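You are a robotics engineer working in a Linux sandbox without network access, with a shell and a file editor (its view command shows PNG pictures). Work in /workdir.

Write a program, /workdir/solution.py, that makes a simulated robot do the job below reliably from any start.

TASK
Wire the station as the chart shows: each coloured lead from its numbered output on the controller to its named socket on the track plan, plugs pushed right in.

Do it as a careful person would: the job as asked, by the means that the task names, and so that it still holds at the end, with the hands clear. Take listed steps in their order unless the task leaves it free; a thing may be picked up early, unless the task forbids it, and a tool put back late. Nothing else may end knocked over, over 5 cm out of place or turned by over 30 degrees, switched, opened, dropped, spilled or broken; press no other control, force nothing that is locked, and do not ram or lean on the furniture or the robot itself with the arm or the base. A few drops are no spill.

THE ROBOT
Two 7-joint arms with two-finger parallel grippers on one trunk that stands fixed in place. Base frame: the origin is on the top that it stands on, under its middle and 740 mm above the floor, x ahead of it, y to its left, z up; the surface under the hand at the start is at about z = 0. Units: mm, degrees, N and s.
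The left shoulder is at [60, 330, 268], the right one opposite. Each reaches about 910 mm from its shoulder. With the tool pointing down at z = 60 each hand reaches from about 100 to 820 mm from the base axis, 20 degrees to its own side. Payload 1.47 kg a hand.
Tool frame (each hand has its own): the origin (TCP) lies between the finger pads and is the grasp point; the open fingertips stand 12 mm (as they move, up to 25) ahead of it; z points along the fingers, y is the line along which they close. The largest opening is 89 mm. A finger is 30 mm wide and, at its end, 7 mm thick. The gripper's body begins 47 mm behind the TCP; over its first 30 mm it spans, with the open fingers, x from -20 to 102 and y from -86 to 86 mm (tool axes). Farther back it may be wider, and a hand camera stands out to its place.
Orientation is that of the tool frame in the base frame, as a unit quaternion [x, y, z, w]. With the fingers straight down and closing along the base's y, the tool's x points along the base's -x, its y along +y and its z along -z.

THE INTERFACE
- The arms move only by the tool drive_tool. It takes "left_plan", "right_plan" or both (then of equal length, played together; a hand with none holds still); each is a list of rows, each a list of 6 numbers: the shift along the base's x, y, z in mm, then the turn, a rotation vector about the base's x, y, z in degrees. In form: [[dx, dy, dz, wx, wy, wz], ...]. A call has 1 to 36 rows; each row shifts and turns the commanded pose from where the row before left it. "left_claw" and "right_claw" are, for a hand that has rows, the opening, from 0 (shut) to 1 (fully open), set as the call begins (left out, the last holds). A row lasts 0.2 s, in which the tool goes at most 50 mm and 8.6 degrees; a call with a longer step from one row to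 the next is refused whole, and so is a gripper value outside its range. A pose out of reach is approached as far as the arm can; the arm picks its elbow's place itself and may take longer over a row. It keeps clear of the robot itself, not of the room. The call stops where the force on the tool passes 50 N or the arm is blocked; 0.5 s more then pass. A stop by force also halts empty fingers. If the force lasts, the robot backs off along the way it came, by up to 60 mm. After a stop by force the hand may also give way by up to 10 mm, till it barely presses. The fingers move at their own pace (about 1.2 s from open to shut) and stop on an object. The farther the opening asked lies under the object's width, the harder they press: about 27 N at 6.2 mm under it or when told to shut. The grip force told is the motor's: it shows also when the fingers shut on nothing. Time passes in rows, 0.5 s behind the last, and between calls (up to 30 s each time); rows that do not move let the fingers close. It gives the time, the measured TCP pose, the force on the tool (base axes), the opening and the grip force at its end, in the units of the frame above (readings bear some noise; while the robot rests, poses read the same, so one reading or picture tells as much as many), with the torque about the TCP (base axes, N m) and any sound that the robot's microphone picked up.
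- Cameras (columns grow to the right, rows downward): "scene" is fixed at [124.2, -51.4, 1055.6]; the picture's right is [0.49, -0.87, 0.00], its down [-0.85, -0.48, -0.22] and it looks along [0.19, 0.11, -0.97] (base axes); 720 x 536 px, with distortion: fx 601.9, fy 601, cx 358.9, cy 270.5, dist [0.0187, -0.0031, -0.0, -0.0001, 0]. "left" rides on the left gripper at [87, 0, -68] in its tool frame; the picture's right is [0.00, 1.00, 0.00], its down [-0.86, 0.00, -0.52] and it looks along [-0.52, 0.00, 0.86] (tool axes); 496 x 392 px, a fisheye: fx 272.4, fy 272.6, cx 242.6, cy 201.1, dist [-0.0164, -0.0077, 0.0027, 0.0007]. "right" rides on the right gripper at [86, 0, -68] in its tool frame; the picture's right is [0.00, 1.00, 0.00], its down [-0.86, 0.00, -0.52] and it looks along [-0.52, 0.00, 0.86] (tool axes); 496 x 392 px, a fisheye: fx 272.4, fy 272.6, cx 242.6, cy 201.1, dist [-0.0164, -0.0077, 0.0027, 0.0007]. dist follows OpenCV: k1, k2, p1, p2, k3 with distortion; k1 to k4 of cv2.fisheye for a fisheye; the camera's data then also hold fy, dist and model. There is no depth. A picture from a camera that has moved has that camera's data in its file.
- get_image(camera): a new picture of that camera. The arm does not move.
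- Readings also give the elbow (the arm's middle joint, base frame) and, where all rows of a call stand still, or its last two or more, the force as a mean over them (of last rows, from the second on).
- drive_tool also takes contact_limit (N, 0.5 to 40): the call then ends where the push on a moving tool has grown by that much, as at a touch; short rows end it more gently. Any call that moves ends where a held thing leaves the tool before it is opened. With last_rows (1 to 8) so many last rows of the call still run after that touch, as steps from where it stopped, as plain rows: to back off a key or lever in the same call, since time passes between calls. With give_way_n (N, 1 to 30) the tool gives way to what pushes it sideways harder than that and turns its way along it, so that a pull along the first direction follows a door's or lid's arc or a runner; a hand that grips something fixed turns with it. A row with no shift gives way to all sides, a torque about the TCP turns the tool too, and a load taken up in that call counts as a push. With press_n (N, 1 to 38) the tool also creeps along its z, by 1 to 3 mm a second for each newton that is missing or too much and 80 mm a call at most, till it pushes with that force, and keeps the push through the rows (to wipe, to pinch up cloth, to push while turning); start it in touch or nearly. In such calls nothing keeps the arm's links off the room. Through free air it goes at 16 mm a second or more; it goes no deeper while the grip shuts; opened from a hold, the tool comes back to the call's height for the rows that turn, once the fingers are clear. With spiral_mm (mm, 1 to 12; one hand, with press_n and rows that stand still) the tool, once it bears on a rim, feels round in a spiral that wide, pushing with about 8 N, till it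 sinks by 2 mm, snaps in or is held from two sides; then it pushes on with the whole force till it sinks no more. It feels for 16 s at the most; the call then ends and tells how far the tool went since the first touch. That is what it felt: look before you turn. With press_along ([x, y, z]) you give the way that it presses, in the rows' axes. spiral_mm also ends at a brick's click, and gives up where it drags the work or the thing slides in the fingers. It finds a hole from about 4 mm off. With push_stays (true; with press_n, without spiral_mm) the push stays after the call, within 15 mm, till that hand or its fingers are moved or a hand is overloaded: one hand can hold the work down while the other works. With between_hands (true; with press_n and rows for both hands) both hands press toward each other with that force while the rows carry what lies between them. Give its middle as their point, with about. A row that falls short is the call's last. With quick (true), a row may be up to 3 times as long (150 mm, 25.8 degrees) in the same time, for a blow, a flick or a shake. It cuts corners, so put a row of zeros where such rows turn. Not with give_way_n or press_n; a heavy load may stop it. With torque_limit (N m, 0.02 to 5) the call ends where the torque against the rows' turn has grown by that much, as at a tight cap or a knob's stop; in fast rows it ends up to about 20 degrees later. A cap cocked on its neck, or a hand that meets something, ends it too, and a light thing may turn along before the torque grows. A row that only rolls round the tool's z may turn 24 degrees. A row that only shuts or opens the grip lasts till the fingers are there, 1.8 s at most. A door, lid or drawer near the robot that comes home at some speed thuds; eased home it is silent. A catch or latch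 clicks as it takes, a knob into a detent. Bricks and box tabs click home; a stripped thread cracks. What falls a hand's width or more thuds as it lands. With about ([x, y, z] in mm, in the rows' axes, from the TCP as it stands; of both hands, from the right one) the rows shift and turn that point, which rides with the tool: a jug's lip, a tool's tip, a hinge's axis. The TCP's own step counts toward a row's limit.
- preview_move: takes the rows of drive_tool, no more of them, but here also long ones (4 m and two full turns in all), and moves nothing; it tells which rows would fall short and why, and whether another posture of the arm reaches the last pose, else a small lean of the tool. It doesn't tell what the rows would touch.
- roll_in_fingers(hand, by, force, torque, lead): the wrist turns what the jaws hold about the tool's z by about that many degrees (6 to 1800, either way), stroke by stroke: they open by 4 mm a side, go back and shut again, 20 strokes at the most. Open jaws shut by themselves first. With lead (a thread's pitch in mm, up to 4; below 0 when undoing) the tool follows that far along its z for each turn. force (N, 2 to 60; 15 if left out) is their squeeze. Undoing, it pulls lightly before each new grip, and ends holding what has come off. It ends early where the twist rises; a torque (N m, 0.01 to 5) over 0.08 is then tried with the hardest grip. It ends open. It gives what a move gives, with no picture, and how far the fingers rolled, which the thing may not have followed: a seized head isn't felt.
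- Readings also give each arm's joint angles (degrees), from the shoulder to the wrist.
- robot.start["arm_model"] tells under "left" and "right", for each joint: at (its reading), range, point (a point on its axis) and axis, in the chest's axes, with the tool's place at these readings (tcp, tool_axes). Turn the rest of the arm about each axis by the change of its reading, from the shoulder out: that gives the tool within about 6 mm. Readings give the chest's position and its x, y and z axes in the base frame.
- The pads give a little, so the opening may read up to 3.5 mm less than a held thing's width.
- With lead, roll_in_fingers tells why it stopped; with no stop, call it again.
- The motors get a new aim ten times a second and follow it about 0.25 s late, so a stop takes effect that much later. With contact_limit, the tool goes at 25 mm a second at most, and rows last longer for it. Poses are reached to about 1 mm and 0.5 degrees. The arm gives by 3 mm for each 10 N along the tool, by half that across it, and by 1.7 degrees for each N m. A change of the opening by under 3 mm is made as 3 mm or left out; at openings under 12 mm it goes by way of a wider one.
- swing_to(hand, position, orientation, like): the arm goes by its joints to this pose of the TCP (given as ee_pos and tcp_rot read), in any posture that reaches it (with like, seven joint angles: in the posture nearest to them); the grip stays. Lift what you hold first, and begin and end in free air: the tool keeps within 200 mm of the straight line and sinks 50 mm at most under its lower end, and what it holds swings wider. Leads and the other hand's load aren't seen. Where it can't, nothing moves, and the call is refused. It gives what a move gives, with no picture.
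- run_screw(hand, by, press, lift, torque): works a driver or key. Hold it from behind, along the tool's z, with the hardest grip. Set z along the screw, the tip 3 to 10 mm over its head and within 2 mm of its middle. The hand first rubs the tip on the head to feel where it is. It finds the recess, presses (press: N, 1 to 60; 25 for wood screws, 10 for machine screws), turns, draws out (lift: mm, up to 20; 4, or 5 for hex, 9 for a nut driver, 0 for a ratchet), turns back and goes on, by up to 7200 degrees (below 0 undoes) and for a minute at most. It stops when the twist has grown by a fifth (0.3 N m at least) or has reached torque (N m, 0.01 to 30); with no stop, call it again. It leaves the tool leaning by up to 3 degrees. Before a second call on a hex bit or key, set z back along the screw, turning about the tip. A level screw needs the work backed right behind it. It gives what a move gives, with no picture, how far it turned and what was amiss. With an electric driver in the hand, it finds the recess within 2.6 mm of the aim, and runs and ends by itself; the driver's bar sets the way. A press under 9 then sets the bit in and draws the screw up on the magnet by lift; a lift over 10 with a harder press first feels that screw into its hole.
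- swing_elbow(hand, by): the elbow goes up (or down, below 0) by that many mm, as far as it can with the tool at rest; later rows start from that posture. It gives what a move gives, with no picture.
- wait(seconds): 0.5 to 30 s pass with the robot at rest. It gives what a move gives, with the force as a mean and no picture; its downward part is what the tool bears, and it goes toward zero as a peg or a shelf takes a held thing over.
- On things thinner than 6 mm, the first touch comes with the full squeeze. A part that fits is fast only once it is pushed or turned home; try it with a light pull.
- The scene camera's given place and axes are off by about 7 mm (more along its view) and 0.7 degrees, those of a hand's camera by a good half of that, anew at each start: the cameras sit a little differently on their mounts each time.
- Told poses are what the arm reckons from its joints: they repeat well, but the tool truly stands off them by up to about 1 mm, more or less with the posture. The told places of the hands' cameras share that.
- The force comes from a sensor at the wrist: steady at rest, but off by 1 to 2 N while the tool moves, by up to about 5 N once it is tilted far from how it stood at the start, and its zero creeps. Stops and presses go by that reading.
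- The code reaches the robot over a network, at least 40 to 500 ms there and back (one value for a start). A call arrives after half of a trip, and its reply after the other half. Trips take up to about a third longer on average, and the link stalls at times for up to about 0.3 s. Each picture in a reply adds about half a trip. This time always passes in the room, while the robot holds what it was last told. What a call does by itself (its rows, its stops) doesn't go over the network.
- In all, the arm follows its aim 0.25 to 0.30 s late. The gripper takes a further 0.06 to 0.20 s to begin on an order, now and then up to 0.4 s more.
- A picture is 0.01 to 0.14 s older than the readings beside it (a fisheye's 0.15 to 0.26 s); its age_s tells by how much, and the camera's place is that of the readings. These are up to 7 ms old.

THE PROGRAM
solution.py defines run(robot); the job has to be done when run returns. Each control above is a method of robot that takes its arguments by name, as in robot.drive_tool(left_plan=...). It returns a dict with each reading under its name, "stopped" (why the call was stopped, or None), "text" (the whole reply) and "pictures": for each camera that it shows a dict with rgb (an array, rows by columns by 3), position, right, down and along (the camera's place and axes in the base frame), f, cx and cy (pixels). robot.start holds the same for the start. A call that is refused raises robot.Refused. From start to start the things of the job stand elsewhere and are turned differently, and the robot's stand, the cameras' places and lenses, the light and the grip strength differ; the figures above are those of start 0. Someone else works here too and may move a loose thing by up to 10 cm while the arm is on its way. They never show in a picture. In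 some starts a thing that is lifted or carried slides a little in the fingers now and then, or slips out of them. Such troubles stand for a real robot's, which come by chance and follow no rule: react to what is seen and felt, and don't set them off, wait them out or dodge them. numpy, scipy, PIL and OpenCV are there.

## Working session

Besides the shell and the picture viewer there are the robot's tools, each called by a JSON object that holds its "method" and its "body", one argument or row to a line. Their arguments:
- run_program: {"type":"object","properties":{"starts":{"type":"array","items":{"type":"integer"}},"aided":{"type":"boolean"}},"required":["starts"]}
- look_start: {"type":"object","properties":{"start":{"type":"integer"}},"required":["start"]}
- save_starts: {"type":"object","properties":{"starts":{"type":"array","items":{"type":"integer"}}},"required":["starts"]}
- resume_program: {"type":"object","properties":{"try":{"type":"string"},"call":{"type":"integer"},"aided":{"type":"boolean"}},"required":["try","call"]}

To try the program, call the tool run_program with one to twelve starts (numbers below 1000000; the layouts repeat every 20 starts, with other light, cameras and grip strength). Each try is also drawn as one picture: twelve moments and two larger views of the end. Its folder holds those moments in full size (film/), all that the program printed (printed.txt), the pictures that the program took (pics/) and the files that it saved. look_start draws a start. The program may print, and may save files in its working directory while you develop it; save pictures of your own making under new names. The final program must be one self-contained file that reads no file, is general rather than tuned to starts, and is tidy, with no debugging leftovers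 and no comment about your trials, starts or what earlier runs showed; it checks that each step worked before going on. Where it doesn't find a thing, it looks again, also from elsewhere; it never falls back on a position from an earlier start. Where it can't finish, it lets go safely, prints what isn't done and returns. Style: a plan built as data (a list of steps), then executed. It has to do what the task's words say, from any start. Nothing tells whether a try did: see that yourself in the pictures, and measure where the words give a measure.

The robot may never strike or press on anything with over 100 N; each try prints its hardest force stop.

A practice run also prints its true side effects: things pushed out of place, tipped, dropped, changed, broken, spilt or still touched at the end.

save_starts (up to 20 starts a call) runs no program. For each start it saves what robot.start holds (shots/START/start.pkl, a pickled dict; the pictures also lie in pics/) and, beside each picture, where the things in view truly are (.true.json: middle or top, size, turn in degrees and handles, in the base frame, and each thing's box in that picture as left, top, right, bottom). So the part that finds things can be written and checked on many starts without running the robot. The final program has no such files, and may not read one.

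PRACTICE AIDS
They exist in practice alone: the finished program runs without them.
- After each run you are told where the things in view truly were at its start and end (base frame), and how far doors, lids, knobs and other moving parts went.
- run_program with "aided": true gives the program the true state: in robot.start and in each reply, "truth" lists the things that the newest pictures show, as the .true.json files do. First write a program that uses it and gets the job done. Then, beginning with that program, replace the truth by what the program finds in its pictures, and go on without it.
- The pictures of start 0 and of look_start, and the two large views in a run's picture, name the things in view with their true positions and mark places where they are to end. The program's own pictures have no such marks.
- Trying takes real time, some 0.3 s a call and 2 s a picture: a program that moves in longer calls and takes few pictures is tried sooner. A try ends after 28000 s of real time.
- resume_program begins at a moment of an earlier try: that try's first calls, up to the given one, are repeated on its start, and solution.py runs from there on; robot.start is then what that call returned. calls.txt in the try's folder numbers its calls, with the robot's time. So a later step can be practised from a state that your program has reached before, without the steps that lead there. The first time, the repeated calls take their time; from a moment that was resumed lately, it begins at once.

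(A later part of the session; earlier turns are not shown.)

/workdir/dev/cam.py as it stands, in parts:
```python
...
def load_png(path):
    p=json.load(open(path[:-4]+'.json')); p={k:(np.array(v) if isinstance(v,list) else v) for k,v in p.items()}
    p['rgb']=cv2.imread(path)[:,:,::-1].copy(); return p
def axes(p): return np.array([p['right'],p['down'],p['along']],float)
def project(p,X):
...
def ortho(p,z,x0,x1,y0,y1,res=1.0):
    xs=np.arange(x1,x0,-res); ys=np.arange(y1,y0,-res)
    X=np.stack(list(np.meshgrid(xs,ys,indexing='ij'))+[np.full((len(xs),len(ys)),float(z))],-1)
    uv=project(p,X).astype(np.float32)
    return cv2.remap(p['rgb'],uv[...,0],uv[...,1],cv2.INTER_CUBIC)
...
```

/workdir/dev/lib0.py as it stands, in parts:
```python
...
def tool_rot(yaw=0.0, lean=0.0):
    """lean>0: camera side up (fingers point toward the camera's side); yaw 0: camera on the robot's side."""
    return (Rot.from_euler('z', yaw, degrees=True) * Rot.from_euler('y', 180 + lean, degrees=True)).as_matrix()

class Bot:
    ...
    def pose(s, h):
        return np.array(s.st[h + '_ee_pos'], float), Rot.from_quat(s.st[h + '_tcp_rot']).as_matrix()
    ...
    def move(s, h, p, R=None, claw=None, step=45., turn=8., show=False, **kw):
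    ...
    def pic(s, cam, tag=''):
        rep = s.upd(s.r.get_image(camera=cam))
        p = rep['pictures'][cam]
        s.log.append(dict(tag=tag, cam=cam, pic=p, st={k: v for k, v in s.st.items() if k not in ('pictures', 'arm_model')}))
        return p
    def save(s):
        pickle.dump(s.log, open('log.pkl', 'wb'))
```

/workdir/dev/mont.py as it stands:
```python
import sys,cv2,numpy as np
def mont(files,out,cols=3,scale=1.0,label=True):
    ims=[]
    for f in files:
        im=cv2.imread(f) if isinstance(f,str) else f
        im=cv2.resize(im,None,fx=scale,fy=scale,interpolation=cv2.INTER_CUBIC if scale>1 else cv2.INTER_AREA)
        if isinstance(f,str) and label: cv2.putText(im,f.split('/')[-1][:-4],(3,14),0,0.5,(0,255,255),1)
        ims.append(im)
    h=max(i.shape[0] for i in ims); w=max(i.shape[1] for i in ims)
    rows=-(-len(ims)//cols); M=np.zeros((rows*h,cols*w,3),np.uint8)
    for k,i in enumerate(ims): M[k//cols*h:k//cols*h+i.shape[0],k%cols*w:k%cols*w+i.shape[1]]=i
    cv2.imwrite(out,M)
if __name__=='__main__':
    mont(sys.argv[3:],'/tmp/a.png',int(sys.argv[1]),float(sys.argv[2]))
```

View /tmp/a.png

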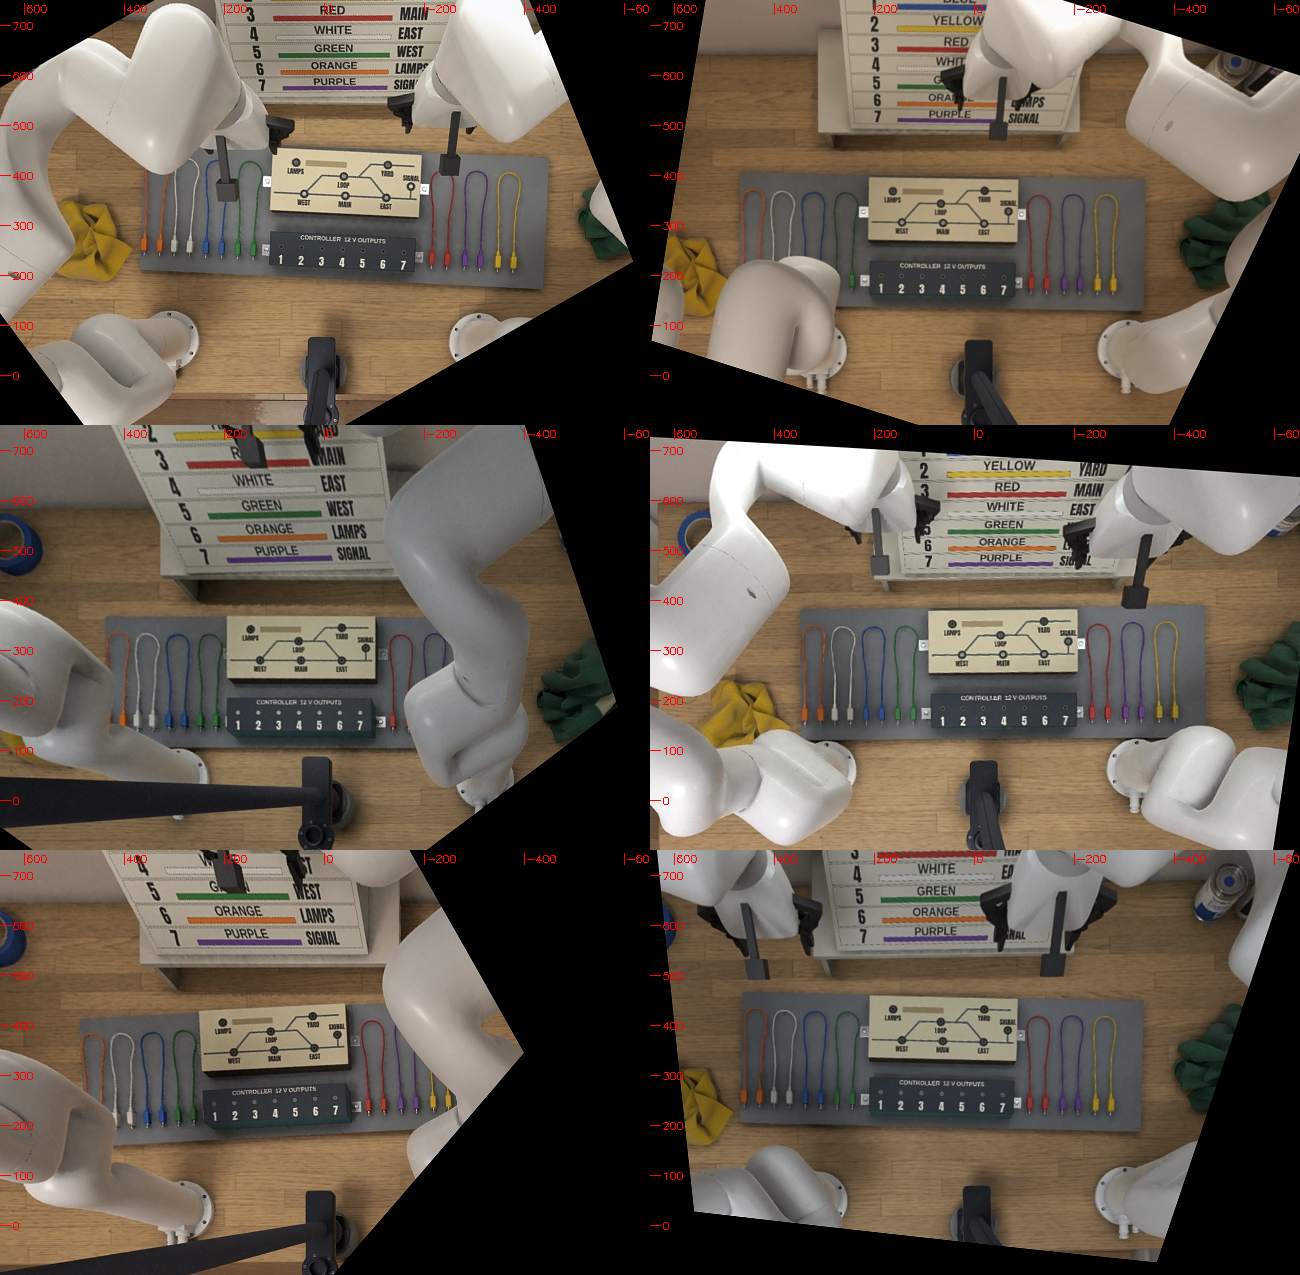

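```bash
cd /workdir/dev; cat >> cam.py <<'EOF'
from scipy.spatial.transform import Rotation as Rot
def fix(p,c):
    A=axes(p); q=dict(p); q['position']=p['position']+c[:3]@A; B=Rot.from_rotvec(c[3:6],degrees=True).as_matrix()@A
    q['right'],q['down'],q['along']=B; return q
EOF
cat > g2.py <<'EOF'
from cam import *
from mont import mont
c,S=pickle.load(open('ba0.pkl','rb'))
p=fix(load_png('../runs/003_start0/pics/018_left.png'),c)
o=ortho(p,18,220,290,135,235,.1)[:,:,::-1].copy()
for x in range(220,291,10): cv2.line(o,(0,(290-x)*10),(1000,(290-x)*10),(255,255,0)); cv2.putText(o,str(x),(2,(290-x)*10-2),0,.5,(255,255,0))
for y in range(140,231,10): cv2.putText(o,'|'+str(y),((235-y)*10-2,32),0,.5,(255,255,0))
# fingers in the tool frame
L=pickle.load(open('../runs/003_start0/log.pkl','rb'))
e=[l for l in L if l['cam']=='left'][-1]
p=fix(e['pic'],c); R=Rot.from_quat(e['st']['left_tcp_rot']).as_matrix(); T=np.array(e['st']['left_ee_pos'])
im=cv2.resize(p['rgb'][220:392,160:330,::-1],None,fx=4,fy=4,interpolation=cv2.INTER_CUBIC); im=(255*(im/255.)**.5).astype(np.uint8)
for x in (-15,0,15):
  for z in (-20,-10,0,12,25):
    uv=(project(p,T+R@[x,5.6,z])-[160,220]+.5)*4-.5
    cv2.circle(im,tuple(uv.astype(int).tolist()),2,(0,0,255),-1)
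    if x!=0: cv2.putText(im,f'{x},{z}',tuple((uv+[4,4]-(x>0)*np.array([60,0])).astype(int).tolist()),0,.4,(0,255,255))
cv2.imwrite('/tmp/a.png',np.hstack([o[:688],im]))
EOF
python3 g2.py
```

```text
(no output)
```

View /tmp/a.png

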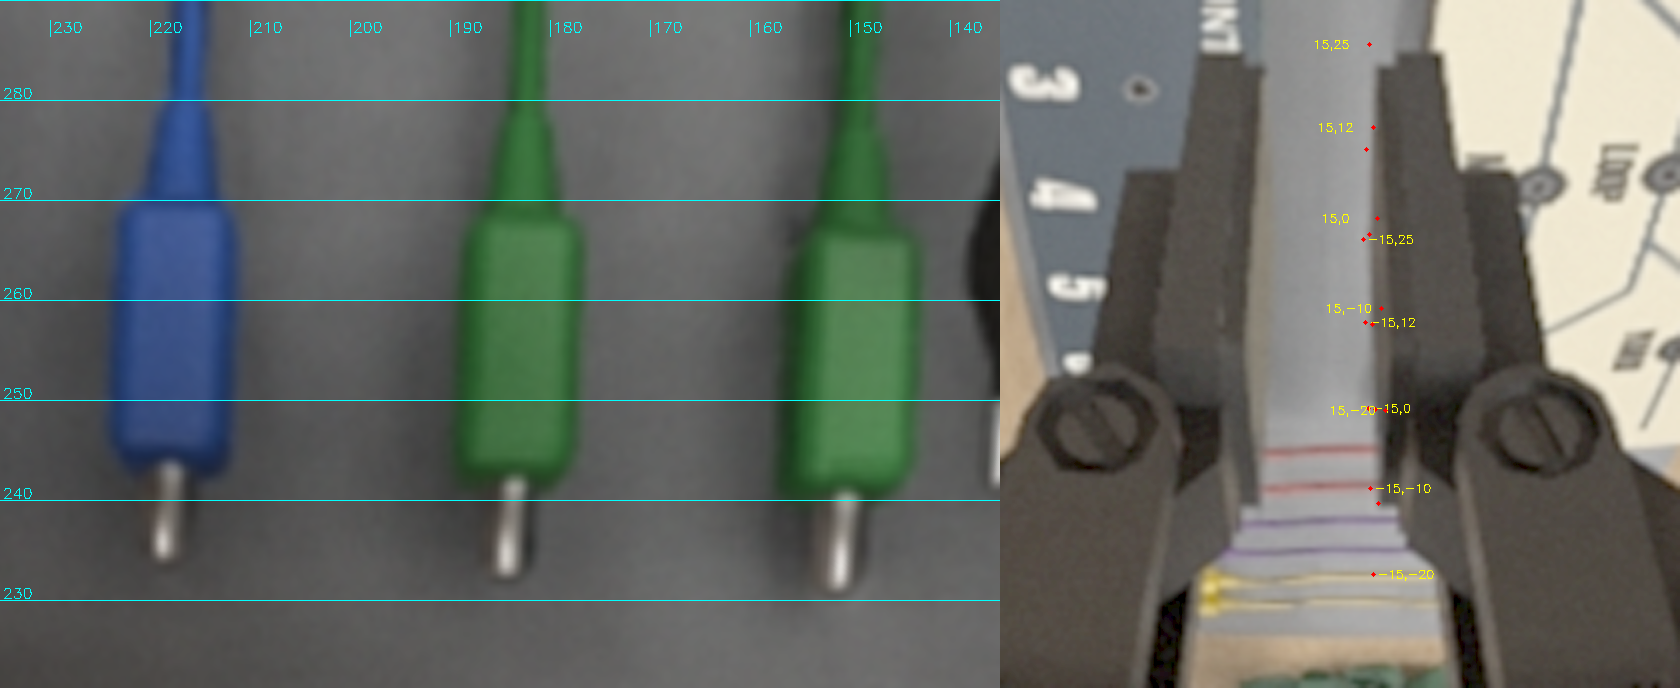

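```bash
cd /workdir/dev; cat >> lib0.py <<'EOF'

ORG = np.array([250.9, -37.8]); YAW = -2.4
LAY = dict(LAMPS=(177, 105), WEST=(113, 85), LOOP=(153, 5), MAIN=(113, 0), YARD=(181, -85), EAST=(113, -85), SIGNAL=(139, -135))
LAY.update({str(i): (0, 42 * (4 - i)) for i in range(1, 8)})
def sock(n):
    c, s = np.cos(np.radians(YAW)), np.sin(np.radians(YAW)); u, v = LAY[n]
    return np.array([ORG[0] + c * u - s * v, ORG[1] + s * u + c * v, 48. if len(n) == 1 else 38.])
def hold(phi):
    s, c = np.sin(np.radians(phi)), np.cos(np.radians(phi))
    p = np.array([s, 0, c]); n = np.array([c, 0, -s])
    A = np.array([-15, 0, 23.5]); B = np.array([15, 0, 23.5])
    return p, (B @ p + 2 - 13) * p + (A @ n + 5) * n
def pick(b, h, C, yaw, phi, snap=True):
    p, c = hold(phi); R = tool_rot(yaw, 90 - phi); T = np.array(C) - R @ c
    b.move(h, T + [0, 0, 70], R, claw=0.3)
    if snap: b.pic(h, 'pre')
    b.move(h, T + [0, 0, 12], R)
    b.move(h, T + [0, 0, -6], R, contact_limit=3, step=3)
    q = b.pose(h)[0]; print('touch at', q[2], 'planned', T[2])
    b.move(h, [T[0], T[1], q[2] + 1], R)
    b.move(h, [T[0], T[1], q[2] + 1], R, claw=0.0)
    print(b.st[h + '_grasp_force'])
    if snap: b.pic(h, 'grip')
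    b.move(h, T + [0, 0, 90], R)
def insert(b, h, S, yaw, phi, snap=True):
    p, c = hold(phi); R = tool_rot(yaw, -phi); T = np.array(S) + [0, 0, 13] - R @ c
    b.move(h, T + [0, 0, 70], R)
    b.move(h, T + [0, 0, 16], R)
    b.move(h, T + [0, 0, 14], R)
    if snap: b.pic(h, 'above')
    for k in range(9):
        b.move(h, T + [0, 0, 10 - 2 * k], R)
        if b.st[h + '_contact_force'][2] > 25: break
    if snap: b.pic(h, 'in')
    b.move(h, b.pose(h)[0] + [0, 0, 2], R, claw=0.3)
    b.move(h, b.pose(h)[0] - R[:, 2] * 60, R)
    if snap: b.pic(h, 'out')
    b.move(h, b.pose(h)[0] + [0, 0, 100], R)
EOF
cat > e2.py <<'EOF'
def run(robot):
    b = Bot(robot)
    try:
        b.move('right', [380, -420, 300], tool_rot(0, 0))
        b.move('left', [300, 183, 200], tool_rot(0, 30))
        pick(b, 'left', [254.5, 183.3, 18], -2.4, 35)
        b.pic('left', 'held')
        insert(b, 'left', sock('WEST'), 0, 35)
        b.move('left', [330, 150, 200], tool_rot(0, 20)); b.pic('left')
        b.pic('scene')
    finally:
        b.save()
EOF
cat lib0.py e2.py > ../solution.py
```

```text
(no output)
```

{"method": "run_program", "body": {
  "starts": [0]
}}

```text
start 0: the program ran to its end; ended at 36 s after 32 calls; force stops 0; side effects: none; picture: runs/004_start0/film.png
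truly, at the start (base frame, mm): red lead middle [347.0, -247.0, 14.0]; red plug middle [237.0, -226.0, 18.0], turned 88.0 degrees; red plug middle [236.0, -259.0, 18.0], turned 88.0 degrees; blue lead middle [366.0, 230.0, 14.0]; blue plug middle [257.0, 250.0, 18.0], turned 88.0 degrees; blue plug middle [255.0, 217.0, 18.0], turned 88.0 degrees; yellow lead middle [341.0, -388.0, 14.0]; yellow plug middle [232.0, -366.0, 18.0], turned 88.0 degrees; yellow plug middle [231.0, -399.0, 18.0], turned 88.0 degrees; green lead middle [363.0, 162.0, 14.0]; green plug middle [254.0, 183.0, 18.0], turned 88.0 degrees; green plug middle [253.0, 150.0, 18.0], turned 88.0 degrees; white lead middle [369.0, 296.0, 14.0]; white plug middle [259.0, 317.0, 18.0], turned 88.0 degrees; white plug middle [258.0, 284.0, 18.0], turned 88.0 degrees; purple lead middle [344.0, -318.0, 14.0]
truly, at the end (base frame, mm): red lead middle [347.0, -247.0, 14.0]; red plug middle [237.0, -226.0, 18.0], turned 88.0 degrees; red plug middle [236.0, -259.0, 18.0], turned 88.0 degrees; blue lead middle [366.0, 230.0, 14.0]; blue plug middle [257.0, 250.0, 18.0], turned 88.0 degrees; blue plug middle [255.0, 217.0, 18.0], turned 88.0 degrees; yellow lead middle [341.0, -388.0, 14.0]; yellow plug middle [232.0, -366.0, 18.0], turned 88.0 degrees; yellow plug middle [231.0, -399.0, 18.0], turned 88.0 degrees; green lead middle [384.0, 107.0, 47.0]; green plug middle [367.0, 43.0, 52.0], turned 88.0 degrees; green plug middle [254.0, 141.0, 19.0], turned 74.0 degrees; white lead middle [369.0, 296.0, 14.0]; white plug middle [259.0, 317.0, 18.0], turned 88.0 degrees; white plug middle [258.0, 284.0, 18.0], turned 88.0 degrees; purple lead middle [344.0, -318.0, 14.0]
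ft to [346.6  42.4  83.9] at [346.   42.1  84.4] rot err 0.3 stop None F [-0.1, 0.2, 0.1] open 12.0 J [15.6, -2.8, 35.7, 151.6, -74.4, 25.8, -61.0] t 17.1 []
left to [346.6  42.4  81.9] at [346.6  43.   81.9] rot err 0.4 stop None F [-0.1, 0.0, -0.1] open 12.0 J [15.6, -2.2, 35.8, 151.4, -75.9, 26.5, -59.7] t 18.1 []
left to [346.6  42.4  77.9] at [346.8  42.   78.2] rot err 0.5 stop None F [-0.5, -0.1, -0.3] open 12.0 J [15.6, -1.1, 35.8, 151.0, -76.4, 26.7, -58.7] t 19.4 []
left to [346.6  42.4  75.9] at [346.4  42.   76.3] rot err 0.5 stop None F [-2.1, -0.7, 4.0] open 12.0 J [15.6, -0.7, 35.8, 151.1, -78.7, 26.9, -57.0] t 20.4 []
left to [346.6  42.4  73.9] at [346.4  42.   75. ] rot err 0.4 stop None F [-2.2, -1.4, 5.3] open 12.0 J [15.7, -0.4, 35.9, 151.0, -79.3, 27.2, -56.0] t 21.3 []
left to [346.6  42.4  71.9] at [346.3  42.   73.4] rot err 0.2 stop None F [-2.8, -0.3, 9.1] open 12.0 J [15.6, 0.0, 35.8, 150.8, -79.4, 27.1, -56.2] t 22.3 []
left to [346.6  42.4  69.9] at [346.5  41.8  69. ] rot err 0.4 stop None F [-3.8, -1.4, 7.1] open 12.0 J [15.5, 1.2, 35.7, 150.4, -80.1, 27.4, -55.5] t 23.2 []
left to [346.6  42.4  67.9] at [346.5  41.9  68.8] rot err 0.4 stop None F [-3.0, -2.6, 6.7] open 12.0 J [15.5, 1.2, 35.7, 150.5, -80.5, 27.2, -55.3] t 24.2 []
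left to [346.6  42.4  65.9] at [346.   41.9  68.3] rot err 0.5 stop None F [-5.6, -0.6, 13.8] open 12.0 J [15.8, 1.4, 35.9, 150.5, -81.5, 28.2, -54.2] t 25.2 []
left to [346.6  42.4  63.9] at [345.8  41.8  68.1] rot err 0.8 stop None F [-10.2, 2.5, 25.0] open 12.0 J [16.0, 1.6, 36.1, 150.4, -81.9, 28.8, -53.3] t 26.2 []
left to [346.6  42.4  61.9] at [346.7  41.8  67.4] rot err 0.6 stop None F [-15.2, 5.3, 40.9] open 12.0 J [15.7, 1.7, 35.9, 150.4, -82.4, 28.1, -53.2] t 27.3 []
left to [346.7  41.8  69.4] at [349.   41.6  66.4] rot err 0.9 stop None F [-7.8, 1.9, 29.2] open 24.0 J [15.2, 2.2, 35.4, 149.9, -80.6, 27.2, -55.9] t 29.4 []
left to [314.6  41.6 115.5] at [319.4  46.3  96.5] rot err 0.9 stop stopped in row 2 (left hand): the held thing left the tool; the commanded pose is now the measured one F [0.1, -0.1, -0.1] open 26.4 J [18.8, -10.2, 36.7, 156.0, -62.3, 25.0, -67.8] t 30.7 []
left to [319.4  46.3 196.5] at [318.4  46.5 196.2] rot err 0.3 stop None F [0.0, 0.4, 0.0] open 26.4 J [34.4, -27.7, 24.5, 155.3, -32.3, 35.2, -97.6] t 32.4 []
left to [330 150 200] at [332.  150.4 199.1] rot err 0.3 stop None F [0.0, 0.2, 0.0] open 26.4 J [43.0, -12.1, -15.0, 132.9, 6.7, 76.2, -154.0] t 35.3 []
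```

```bash
cd /workdir/runs/004_start0; head -12 printed.txt | cut -c1-200; cd pics; python3 ../../../dev/mont.py 3 1 $(ls *.png | grep -v 000_ | grep left); cp /tmp/a.png /tmp/b.png; ls
```

```text
right to [ 380 -420  300] at [ 379.8 -420.6  300. ] rot err 0.3 stop None F [0.3, -0.1, -0.3] open 88.8 J [56.2, -52.7, -47.9, 129.1, -36.1, 91.7, -159.1] t 1.9 []
left to [300 183 200] at [300.2 183.  199.6] rot err 0.3 stop None F [-0.2, 0.6, 0.0] open 88.8 J [43.2, -12.0, -19.9, 133.4, 7.9, 85.6, -158.0] t 3.4 []
left to [271.3 182.6 108.8] at [271.4 183.  108.9] rot err 0.3 stop None F [-0.1, 0.5, 0.2] open 26.0 J [40.7, 16.4, -20.8, 127.1, 18.4, 92.5, -173.2] t 5.0 []
left to [271.3 182.6  50.8] at [272.  182.   50.2] rot err 0.2 stop None F [-0.2, 0.5, 0.2] open 26.0 J [34.8, 24.2, -14.0, 127.4, 19.4, 84.3, -175.2] t 6.5 []
left to [271.3 182.6  32.8] at [271.9 182.5  39. ] rot err 0.2 stop stopped in row 6 (left hand): the force on the tool changed by as much as was asked; the commanded pose now lies on the row's line, 
touch at 39.0 planned 38.76632691858447
left to [271.3 182.6  40. ] at [270.5 182.6  40. ] rot err 0.3 stop None F [-0.1, 0.4, 0.2] open 26.0 J [32.7, 25.3, -11.5, 127.6, 18.9, 82.4, -175.2] t 9.4 []
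left to [271.3 182.6  40. ] at [271.5 183.   40. ] rot err 0.2 stop None F [-0.2, 0.4, 0.6] open 12.0 J [32.5, 25.4, -11.6, 127.5, 19.1, 82.5, -175.1] t 11.0 []
27.4
left to [271.3 182.6 128.8] at [270.9 182.6 129. ] rot err 0.3 stop None F [0.3, 0.2, 0.4] open 12.0 J [31.7, 12.8, -11.5, 126.9, 16.2, 94.5, -170.6] t 12.4 []
left to [346.6  42.4 137.9] at [347.2  41.5 136.6] rot err 0.3 stop None F [-0.1, 0.0, -0.1] open 12.0 J [21.4, -14.3, 31.2, 153.7, -52.2, 25.6, -81.2] t 15.9 []
left to [346.6  42.4  83.9] at [346.   42.1  84.4] rot err 0.3 stop None F [-0.1, 0.2, 0.1] open 12.0 J [15.6, -2.8, 35.7, 151.6, -74.4, 25.8, -61.0] t 17.1 []
000_left.json
000_left.png
000_right.json
000_right.png
000_scene.json
000_scene.png
005_left.json
005_left.png
011_left.json
011_left.png
013_left.json
013_left.png
018_left.json
018_left.png
029_left.json
029_left.png
033_left.json
033_left.png
037_left.json
037_left.png
038_scene.json
038_scene.png
```

View /tmp/b.png

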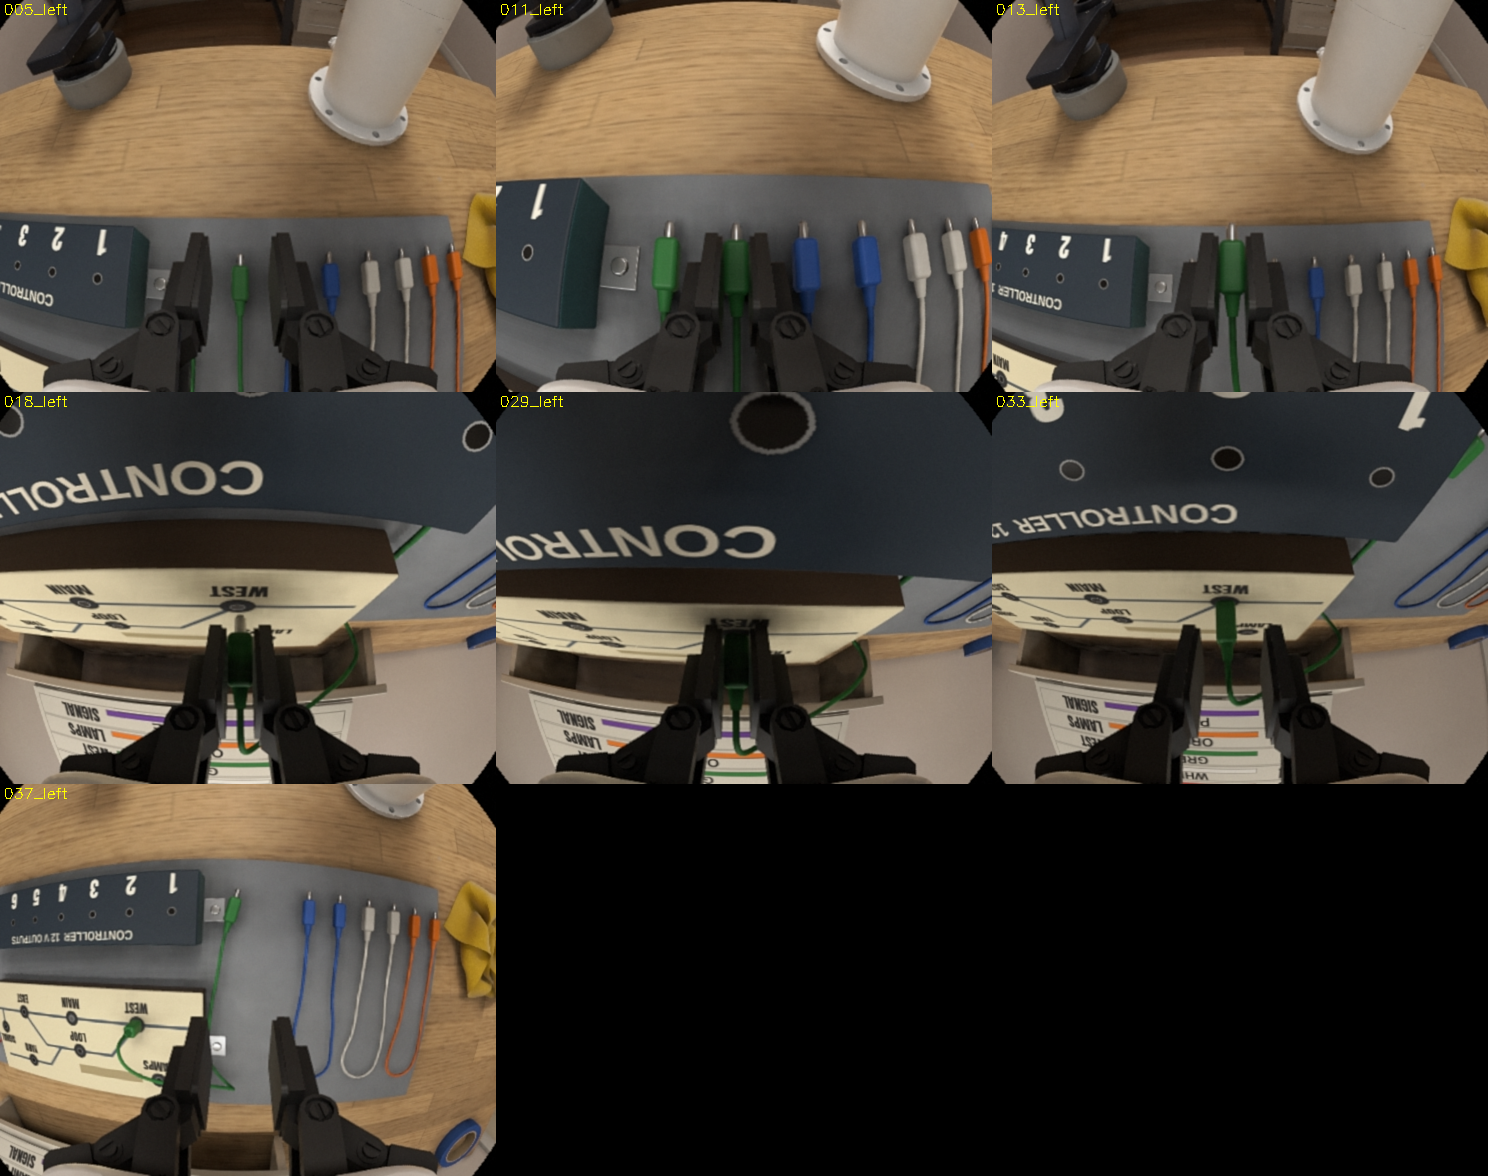

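```bash
cd /workdir/runs/004_start0; ls film; python3 -c "
import cv2,numpy as np,glob
a=cv2.imread('pics/038_scene.png')[130:380,230:560]
b=cv2.imread('pics/033_left.png')[170:330,150:360]
cv2.imwrite('/tmp/a.png',np.hstack([cv2.resize(a,(844,640),interpolation=cv2.INTER_CUBIC),cv2.resize(b,None,fx=4,fy=4,interpolation=cv2.INTER_CUBIC)]))
"; tail -8 printed.txt | cut -c1-300
```

```text
00_0s.png
01_5s.png
02_5s.png
03_11s.png
04_17s.png
05_22s.png
06_22s.png
07_27s.png
08_35s.png
09_36s.png
10_36s.png
11_36s.png
left to [346.6  42.4  67.9] at [346.5  41.9  68.8] rot err 0.4 stop None F [-3.0, -2.6, 6.7] open 12.0 J [15.5, 1.2, 35.7, 150.5, -80.5, 27.2, -55.3] t 24.2 []
left to [346.6  42.4  65.9] at [346.   41.9  68.3] rot err 0.5 stop None F [-5.6, -0.6, 13.8] open 12.0 J [15.8, 1.4, 35.9, 150.5, -81.5, 28.2, -54.2] t 25.2 []
left to [346.6  42.4  63.9] at [345.8  41.8  68.1] rot err 0.8 stop None F [-10.2, 2.5, 25.0] open 12.0 J [16.0, 1.6, 36.1, 150.4, -81.9, 28.8, -53.3] t 26.2 []
left to [346.6  42.4  61.9] at [346.7  41.8  67.4] rot err 0.6 stop None F [-15.2, 5.3, 40.9] open 12.0 J [15.7, 1.7, 35.9, 150.4, -82.4, 28.1, -53.2] t 27.3 []
left to [346.7  41.8  69.4] at [349.   41.6  66.4] rot err 0.9 stop None F [-7.8, 1.9, 29.2] open 24.0 J [15.2, 2.2, 35.4, 149.9, -80.6, 27.2, -55.9] t 29.4 []
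left to [314.6  41.6 115.5] at [319.4  46.3  96.5] rot err 0.9 stop stopped in row 2 (left hand): the held thing left the tool; the commanded pose is now the measured one F [0.1, -0.1, -0.1] open 26.4 J [18.8, -10.2, 36.7, 156.0, -62.3, 25.0, -67.8] t 30.7 []
left to [319.4  46.3 196.5] at [318.4  46.5 196.2] rot err 0.3 stop None F [0.0, 0.4, 0.0] open 26.4 J [34.4, -27.7, 24.5, 155.3, -32.3, 35.2, -97.6] t 32.4 []
left to [330 150 200] at [332.  150.4 199.1] rot err 0.3 stop None F [0.0, 0.2, 0.0] open 26.4 J [43.0, -12.1, -15.0, 132.9, 6.7, 76.2, -154.0] t 35.3 []
```

View /tmp/a.png

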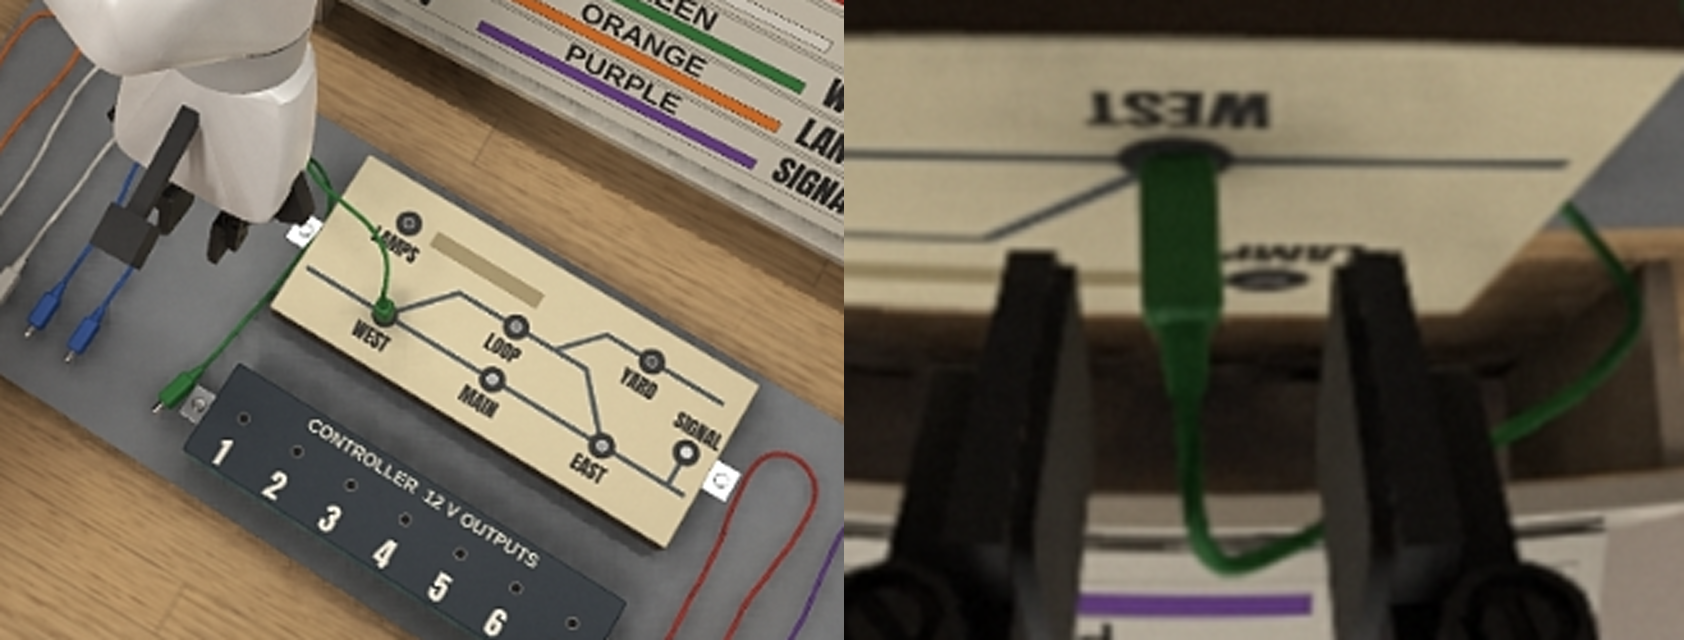

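```bash
cd /workdir/dev
cat > kin.py <<'EOF'
import numpy as np, pickle
from scipy.spatial.transform import Rotation as Rot
def rodr(a,t):
    K=np.array([[0,-a[2],a[1]],[a[2],0,-a[0]],[-a[1],a[0],0]]); return np.eye(3)+np.sin(t)*K+(1-np.cos(t))*K@K
class Kin:
    def __init__(s,start,h):
        m=start['arm_model'][h]; C=np.array(start['chest axes']).T; o=np.array(start['chest position'])
        s.at=np.array(m['at']); s.rng=np.array(m['range']); s.pt=np.array(m['point'])@C.T+o
        s.ax=np.array(m['axis'])@C.T; s.ax/=np.linalg.norm(s.ax,axis=1)[:,None]
        s.tcp=C@m['tcp']+o; s.R=C@np.array(m['tool_axes']).T
    def fk(s,q):
        R=np.eye(3); t=np.zeros(3); P=[];A=[]
        for i in range(7):
            P.append(R@s.pt[i]+t); A.append(R@s.ax[i])
            Q=rodr(s.ax[i],np.radians(q[i]-s.at[i])); t=t+R@(s.pt[i]-Q@s.pt[i]); R=R@Q
        return R@s.tcp+t,R@s.R,np.array(P),np.array(A)
    def step(s,q,p,R,W=None,it=6):
        q=np.array(q,float)
        for _ in range(it):
            x,Q,P,A=s.fk(q); e=np.r_[(p-x)/300,Rot.from_matrix(R@Q.T).as_rotvec()]
            if np.linalg.norm(e)<1e-3: break
            J=np.vstack([np.cross(A,x-P).T/300,A.T]); w=np.ones(7) if W is None else W.copy()
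            for _ in range(3):
                d=np.degrees(w*(J.T@np.linalg.solve((J*w)@J.T+1e-4*np.eye(6),e)))
                bad=((q+d<s.rng[:,0])&(q<=s.rng[:,0]+1e-6))|((q+d>s.rng[:,1])&(q>=s.rng[:,1]-1e-6))
                if not bad.any(): break
                w[bad]=0
            q=np.clip(q+d*min(1,15/np.abs(d).max()),*s.rng.T)
        return q,np.linalg.norm(e)
    def follow(s,q,p,R,n=20,W=None):
        x,Q,_,_=s.fk(q); w=Rot.from_matrix(R@Q.T).as_rotvec()
        for k in range(1,n+1): q,e=s.step(q,x+(p-x)*k/n,Rot.from_rotvec(w*k/n).as_matrix()@Q,W)
        return q,e
if __name__=='__main__':
    import re
    st=pickle.load(open('../shots/0/start.pkl','rb')); np.set_printoptions(precision=1,suppress=True,linewidth=150)
    K={h:Kin(st,h) for h in('left','right')}
    for run in('003','004'):
      q={h:K[h].at for h in K}
      for l in open(f'../runs/{run}_start0/printed.txt'):
        m=re.match(r'(left|right) to .* at \[(.*?)\].* J (\[.*?\])',l)
        if not m: continue
        h=m[1]; J=np.array(eval(m[3])); x,R,_,_=K[h].fk(J)
        if np.abs(J-q[h]).max()>8:
            qq,e=K[h].follow(q[h],x,R); print(h,'fk err',x-np.array(m[2].split(),float),'J',J,'pred err',qq-J)
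        q[h]=J
EOF
python3 kin.py; grep -o "the force on the tool changed.*" ../runs/004_start0/printed.txt | cut -c1-300
```

```text
right fk err [ 0.4 -0.   0.1] J [  56.2  -52.7  -48.   129.1  -36.1   91.7 -159. ] pred err [ 0.4 -0.4 -0.1 -0.  -0.3  0.3  0.3]
left fk err [-0.2 -0.1  0.1] J [  44.8   -9.7  -17.7  128.3   11.2   88.8 -154.9] pred err [ 0.4 -0.  -0.3  0.  -0.  -0.   0.1]
left fk err [0.3 0.4 0.2] J [  52.8    6.1   -6.7  115.2   22.7   82.  -142. ] pred err [ 1.4  0.  -1.5  0.   0.1  0.  -0.1]
left fk err [-0.4 -0.  -0.1] J [  48.6    4.7   -8.8  132.8   21.6   68.9 -153. ] pred err [ 1.   0.  -1.   0.   0.1  0.  -0.1]
left fk err [ 0.  -0.1 -0.3] J [  56.8   24.2   -4.1  105.9   26.8   72.4 -140.7] pred err [-1.5 -0.1  1.7  0.1 -0.6 -0.3  0.4]
left fk err [ 0.2  0.4 -0.4] J [  51.8   30.5   -4.8   96.2   25.7   77.  -143.8] pred err [ 0.7  0.  -0.9 -0.   0.4  0.2 -0.3]
left fk err [ 0.3  0.2 -0.2] J [  45.8   13.1  -11.1  121.5   20.    73.2 -156.3] pred err [-0.1 -0.   0.1  0.  -0.  -0.   0. ]
left fk err [-0.6  0.3 -0.1] J [  39.3   -9.3  -15.4  154.3   11.4   63.5 -162.7] pred err [ 1.2 -0.1 -1.2  0.  -0.2 -0.1  0.2]
left fk err [ 0.1 -0.3  0.7] J [  45.3  -27.4   -1.2  138.9   -0.6   68.8 -135.7] pred err [-2.7 -0.   2.3  0.   1.2  0.  -1.1]
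right fk err [-0.1  0.1 -0.6] J [ 109.2 -115.7  -55.4  155.8  -68.6  100.4 -175. ] pred err [-0.  0. -0.  0.  0. -0.  0.]
left fk err [0.1 0.4 0.1] J [ 128.5  -74.4  -60.4  140.3  -57.5   95.6 -175.4] pred err [ 0.5 -0.8  0.  -0.1 -0.4  0.7  0.4]
right fk err [0.4 0.3 0.3] J [  56.2  -52.7  -47.9  129.1  -36.1   91.7 -159.1] pred err [ 0.5 -0.4 -0.1 -0.  -0.3  0.3  0.4]
left fk err [0.1 0.1 0.3] J [  43.2  -12.   -19.9  133.4    7.9   85.6 -158. ] pred err [ 0.4 -0.1 -0.4  0.  -0.1 -0.   0.1]
left fk err [ 0.1 -0.4  0. ] J [  40.7   16.4  -20.8  127.1   18.4   92.5 -173.2] pred err [ 0.5  0.1 -0.5  0.   0.1  0.  -0.1]
left fk err [-0.4  0.3  0.3] J [  34.8   24.2  -14.   127.4   19.4   84.3 -175.2] pred err [-0.6 -0.1  0.7  0.  -0.2 -0.1  0.2]
left fk err [0.1 0.1 0.6] J [  31.7   12.8  -11.5  126.9   16.2   94.5 -170.6] pred err [ 1.2  0.1 -1.2 -0.   0.2  0.1 -0.2]
left fk err [-0.1  0.1  0.4] J [ 21.4 -14.3  31.2 153.7 -52.2  25.6 -81.2] pred err [ 0.4  0.1 -0.3 -0.  -0.1  0.1  0.1]
left fk err [-0.1 -0.  -0.3] J [ 15.6  -2.8  35.7 151.6 -74.4  25.8 -61. ] pred err [ 0.4  0.  -0.4 -0.  -0.   0.   0. ]
left fk err [-0.5  0.2 -0.3] J [ 18.8 -10.2  36.7 156.  -62.3  25.  -67.8] pred err [ 0.4  0.1 -0.4 -0.  -0.1  0.1  0.1]
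left fk err [-0.2 -0.3  0.1] J [ 34.4 -27.7  24.5 155.3 -32.3  35.2 -97.6] pred err [ 0.3  0.1 -0.3 -0.  -0.2  0.1  0.2]
left fk err [-0.3 -0.4 -0.1] J [  43.   -12.1  -15.   132.9    6.7   76.2 -154. ] pred err [ 0. -0. -0.  0. -0. -0.  0.]
the force on the tool changed by as much as was asked; the commanded pose now lies on the row's line, as far along as the tool got F [-0.1, 0.6, 1.1] open 26.0 J [32.5, 25.6, -11.6, 127.4, 19.2, 82.4, -175.2] t 8.5 []
```

```bash
cd /workdir/dev; cat > g3.py <<'EOF'
from cam import *
from mont import mont
def view(p,st,h,ax):
    R=Rot.from_quat(st[h+'_tcp_rot']).as_matrix(); T=np.array(st[h+'_ee_pos'])
    a,z=np.meshgrid(np.arange(-130,130,.5),np.arange(-260,50,.5))
    X=T+a[...,None]*R[:,ax]+z[...,None]*R[:,2]; uv=project(p,X).astype(np.float32)
    o=cv2.remap(p['rgb'],uv[...,0],uv[...,1],cv2.INTER_CUBIC)[:,:,::-1]; o=(255*(o/255.)**.6).astype(np.uint8).copy()
    for k in range(-250,50,25): cv2.line(o,(0,(k+260)*2),(520,(k+260)*2),(255,255,0),1); cv2.putText(o,str(k),(0,(k+260)*2-2),0,.4,(0,0,255))
    for k in range(-125,130,25): cv2.line(o,((k+130)*2,0),((k+130)*2,620),(255,255,0),1); cv2.putText(o,str(k),((k+130)*2,615),0,.4,(0,0,255))
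    return o
ims=[]
st=pickle.load(open('../shots/15/start.pkl','rb')); ims.append(view(st['pictures']['scene'],st,'left',0))
st=pickle.load(open('../shots/19/start.pkl','rb')); ims.append(view(st['pictures']['scene'],st,'left',1))
L=pickle.load(open('../runs/003_start0/log.pkl','rb')); e=[l for l in L if l['cam']=='right'][-1]
ims.append(view(e['pic'],e['st'],'left',1))
mont(ims,'/tmp/a.png',3)
EOF
python3 g3.py
```

```text
(no output)
```

View /tmp/a.png

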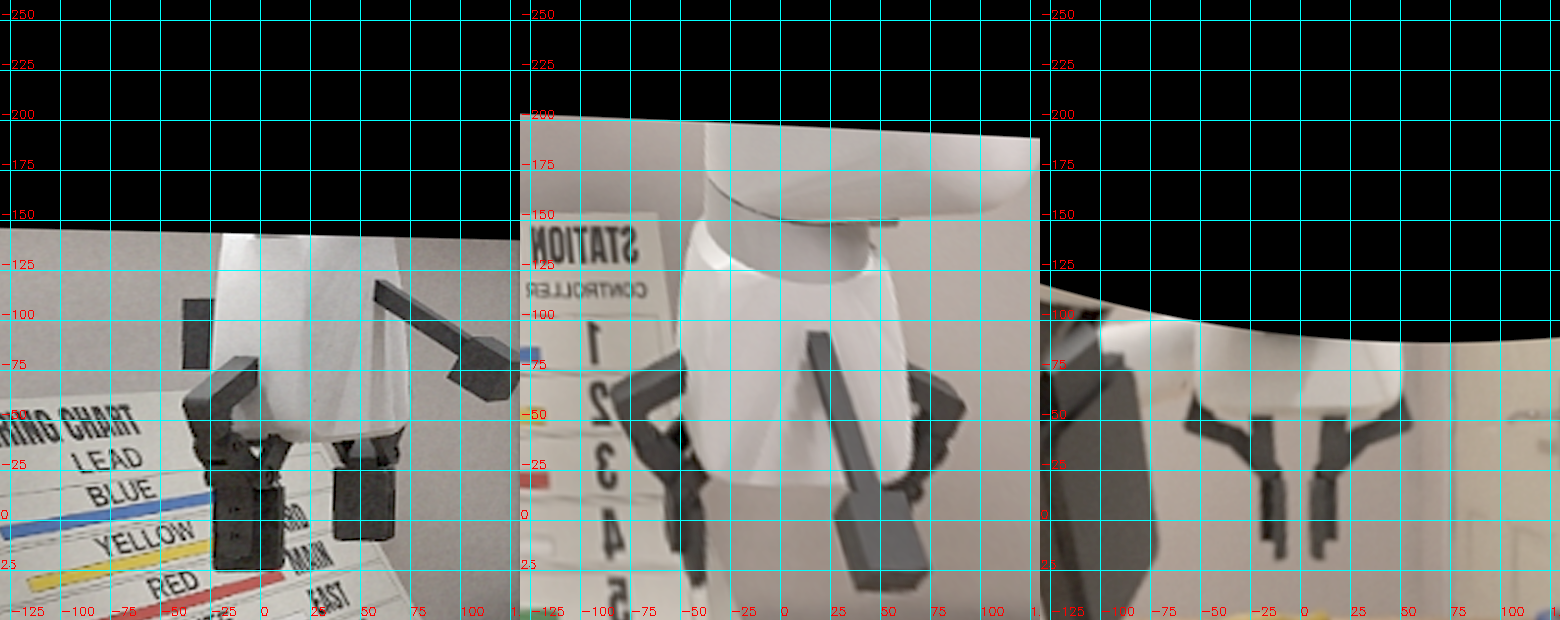

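```bash
cd /workdir/dev
cat > g4.py <<'EOF'
from cam import *
from mont import mont
ims=[]
for i in range(20):
    st=pickle.load(open(f'../shots/{i}/start.pkl','rb'))
    th=json.load(open(f'../shots/{i}/pics/000_left.true.json'))['things']+json.load(open(f'../shots/{i}/pics/000_scene.true.json'))['things']
    g=[t['centre'] for t in th if t['name']=='green plug']; g=min(g,key=lambda c:c[1])
    r=[t['centre'] for t in th if t['name']=='red plug']; r=max(r,key=lambda c:c[1])
    a=ortho(st['pictures']['left'],18,g[0]-40,g[0]+110,g[1]-70,g[1]+280,1.)
    b=ortho(st['pictures']['right'],18,r[0]-40,r[0]+110,r[1]-200,r[1]+70,1.)
    ims.append(np.hstack([a[:150,:350],b[:150,:270]])[:,:,::-1])
mont(ims,'/tmp/a.png',3,.85)
EOF
python3 g4.py
```

```text
(no output)
```

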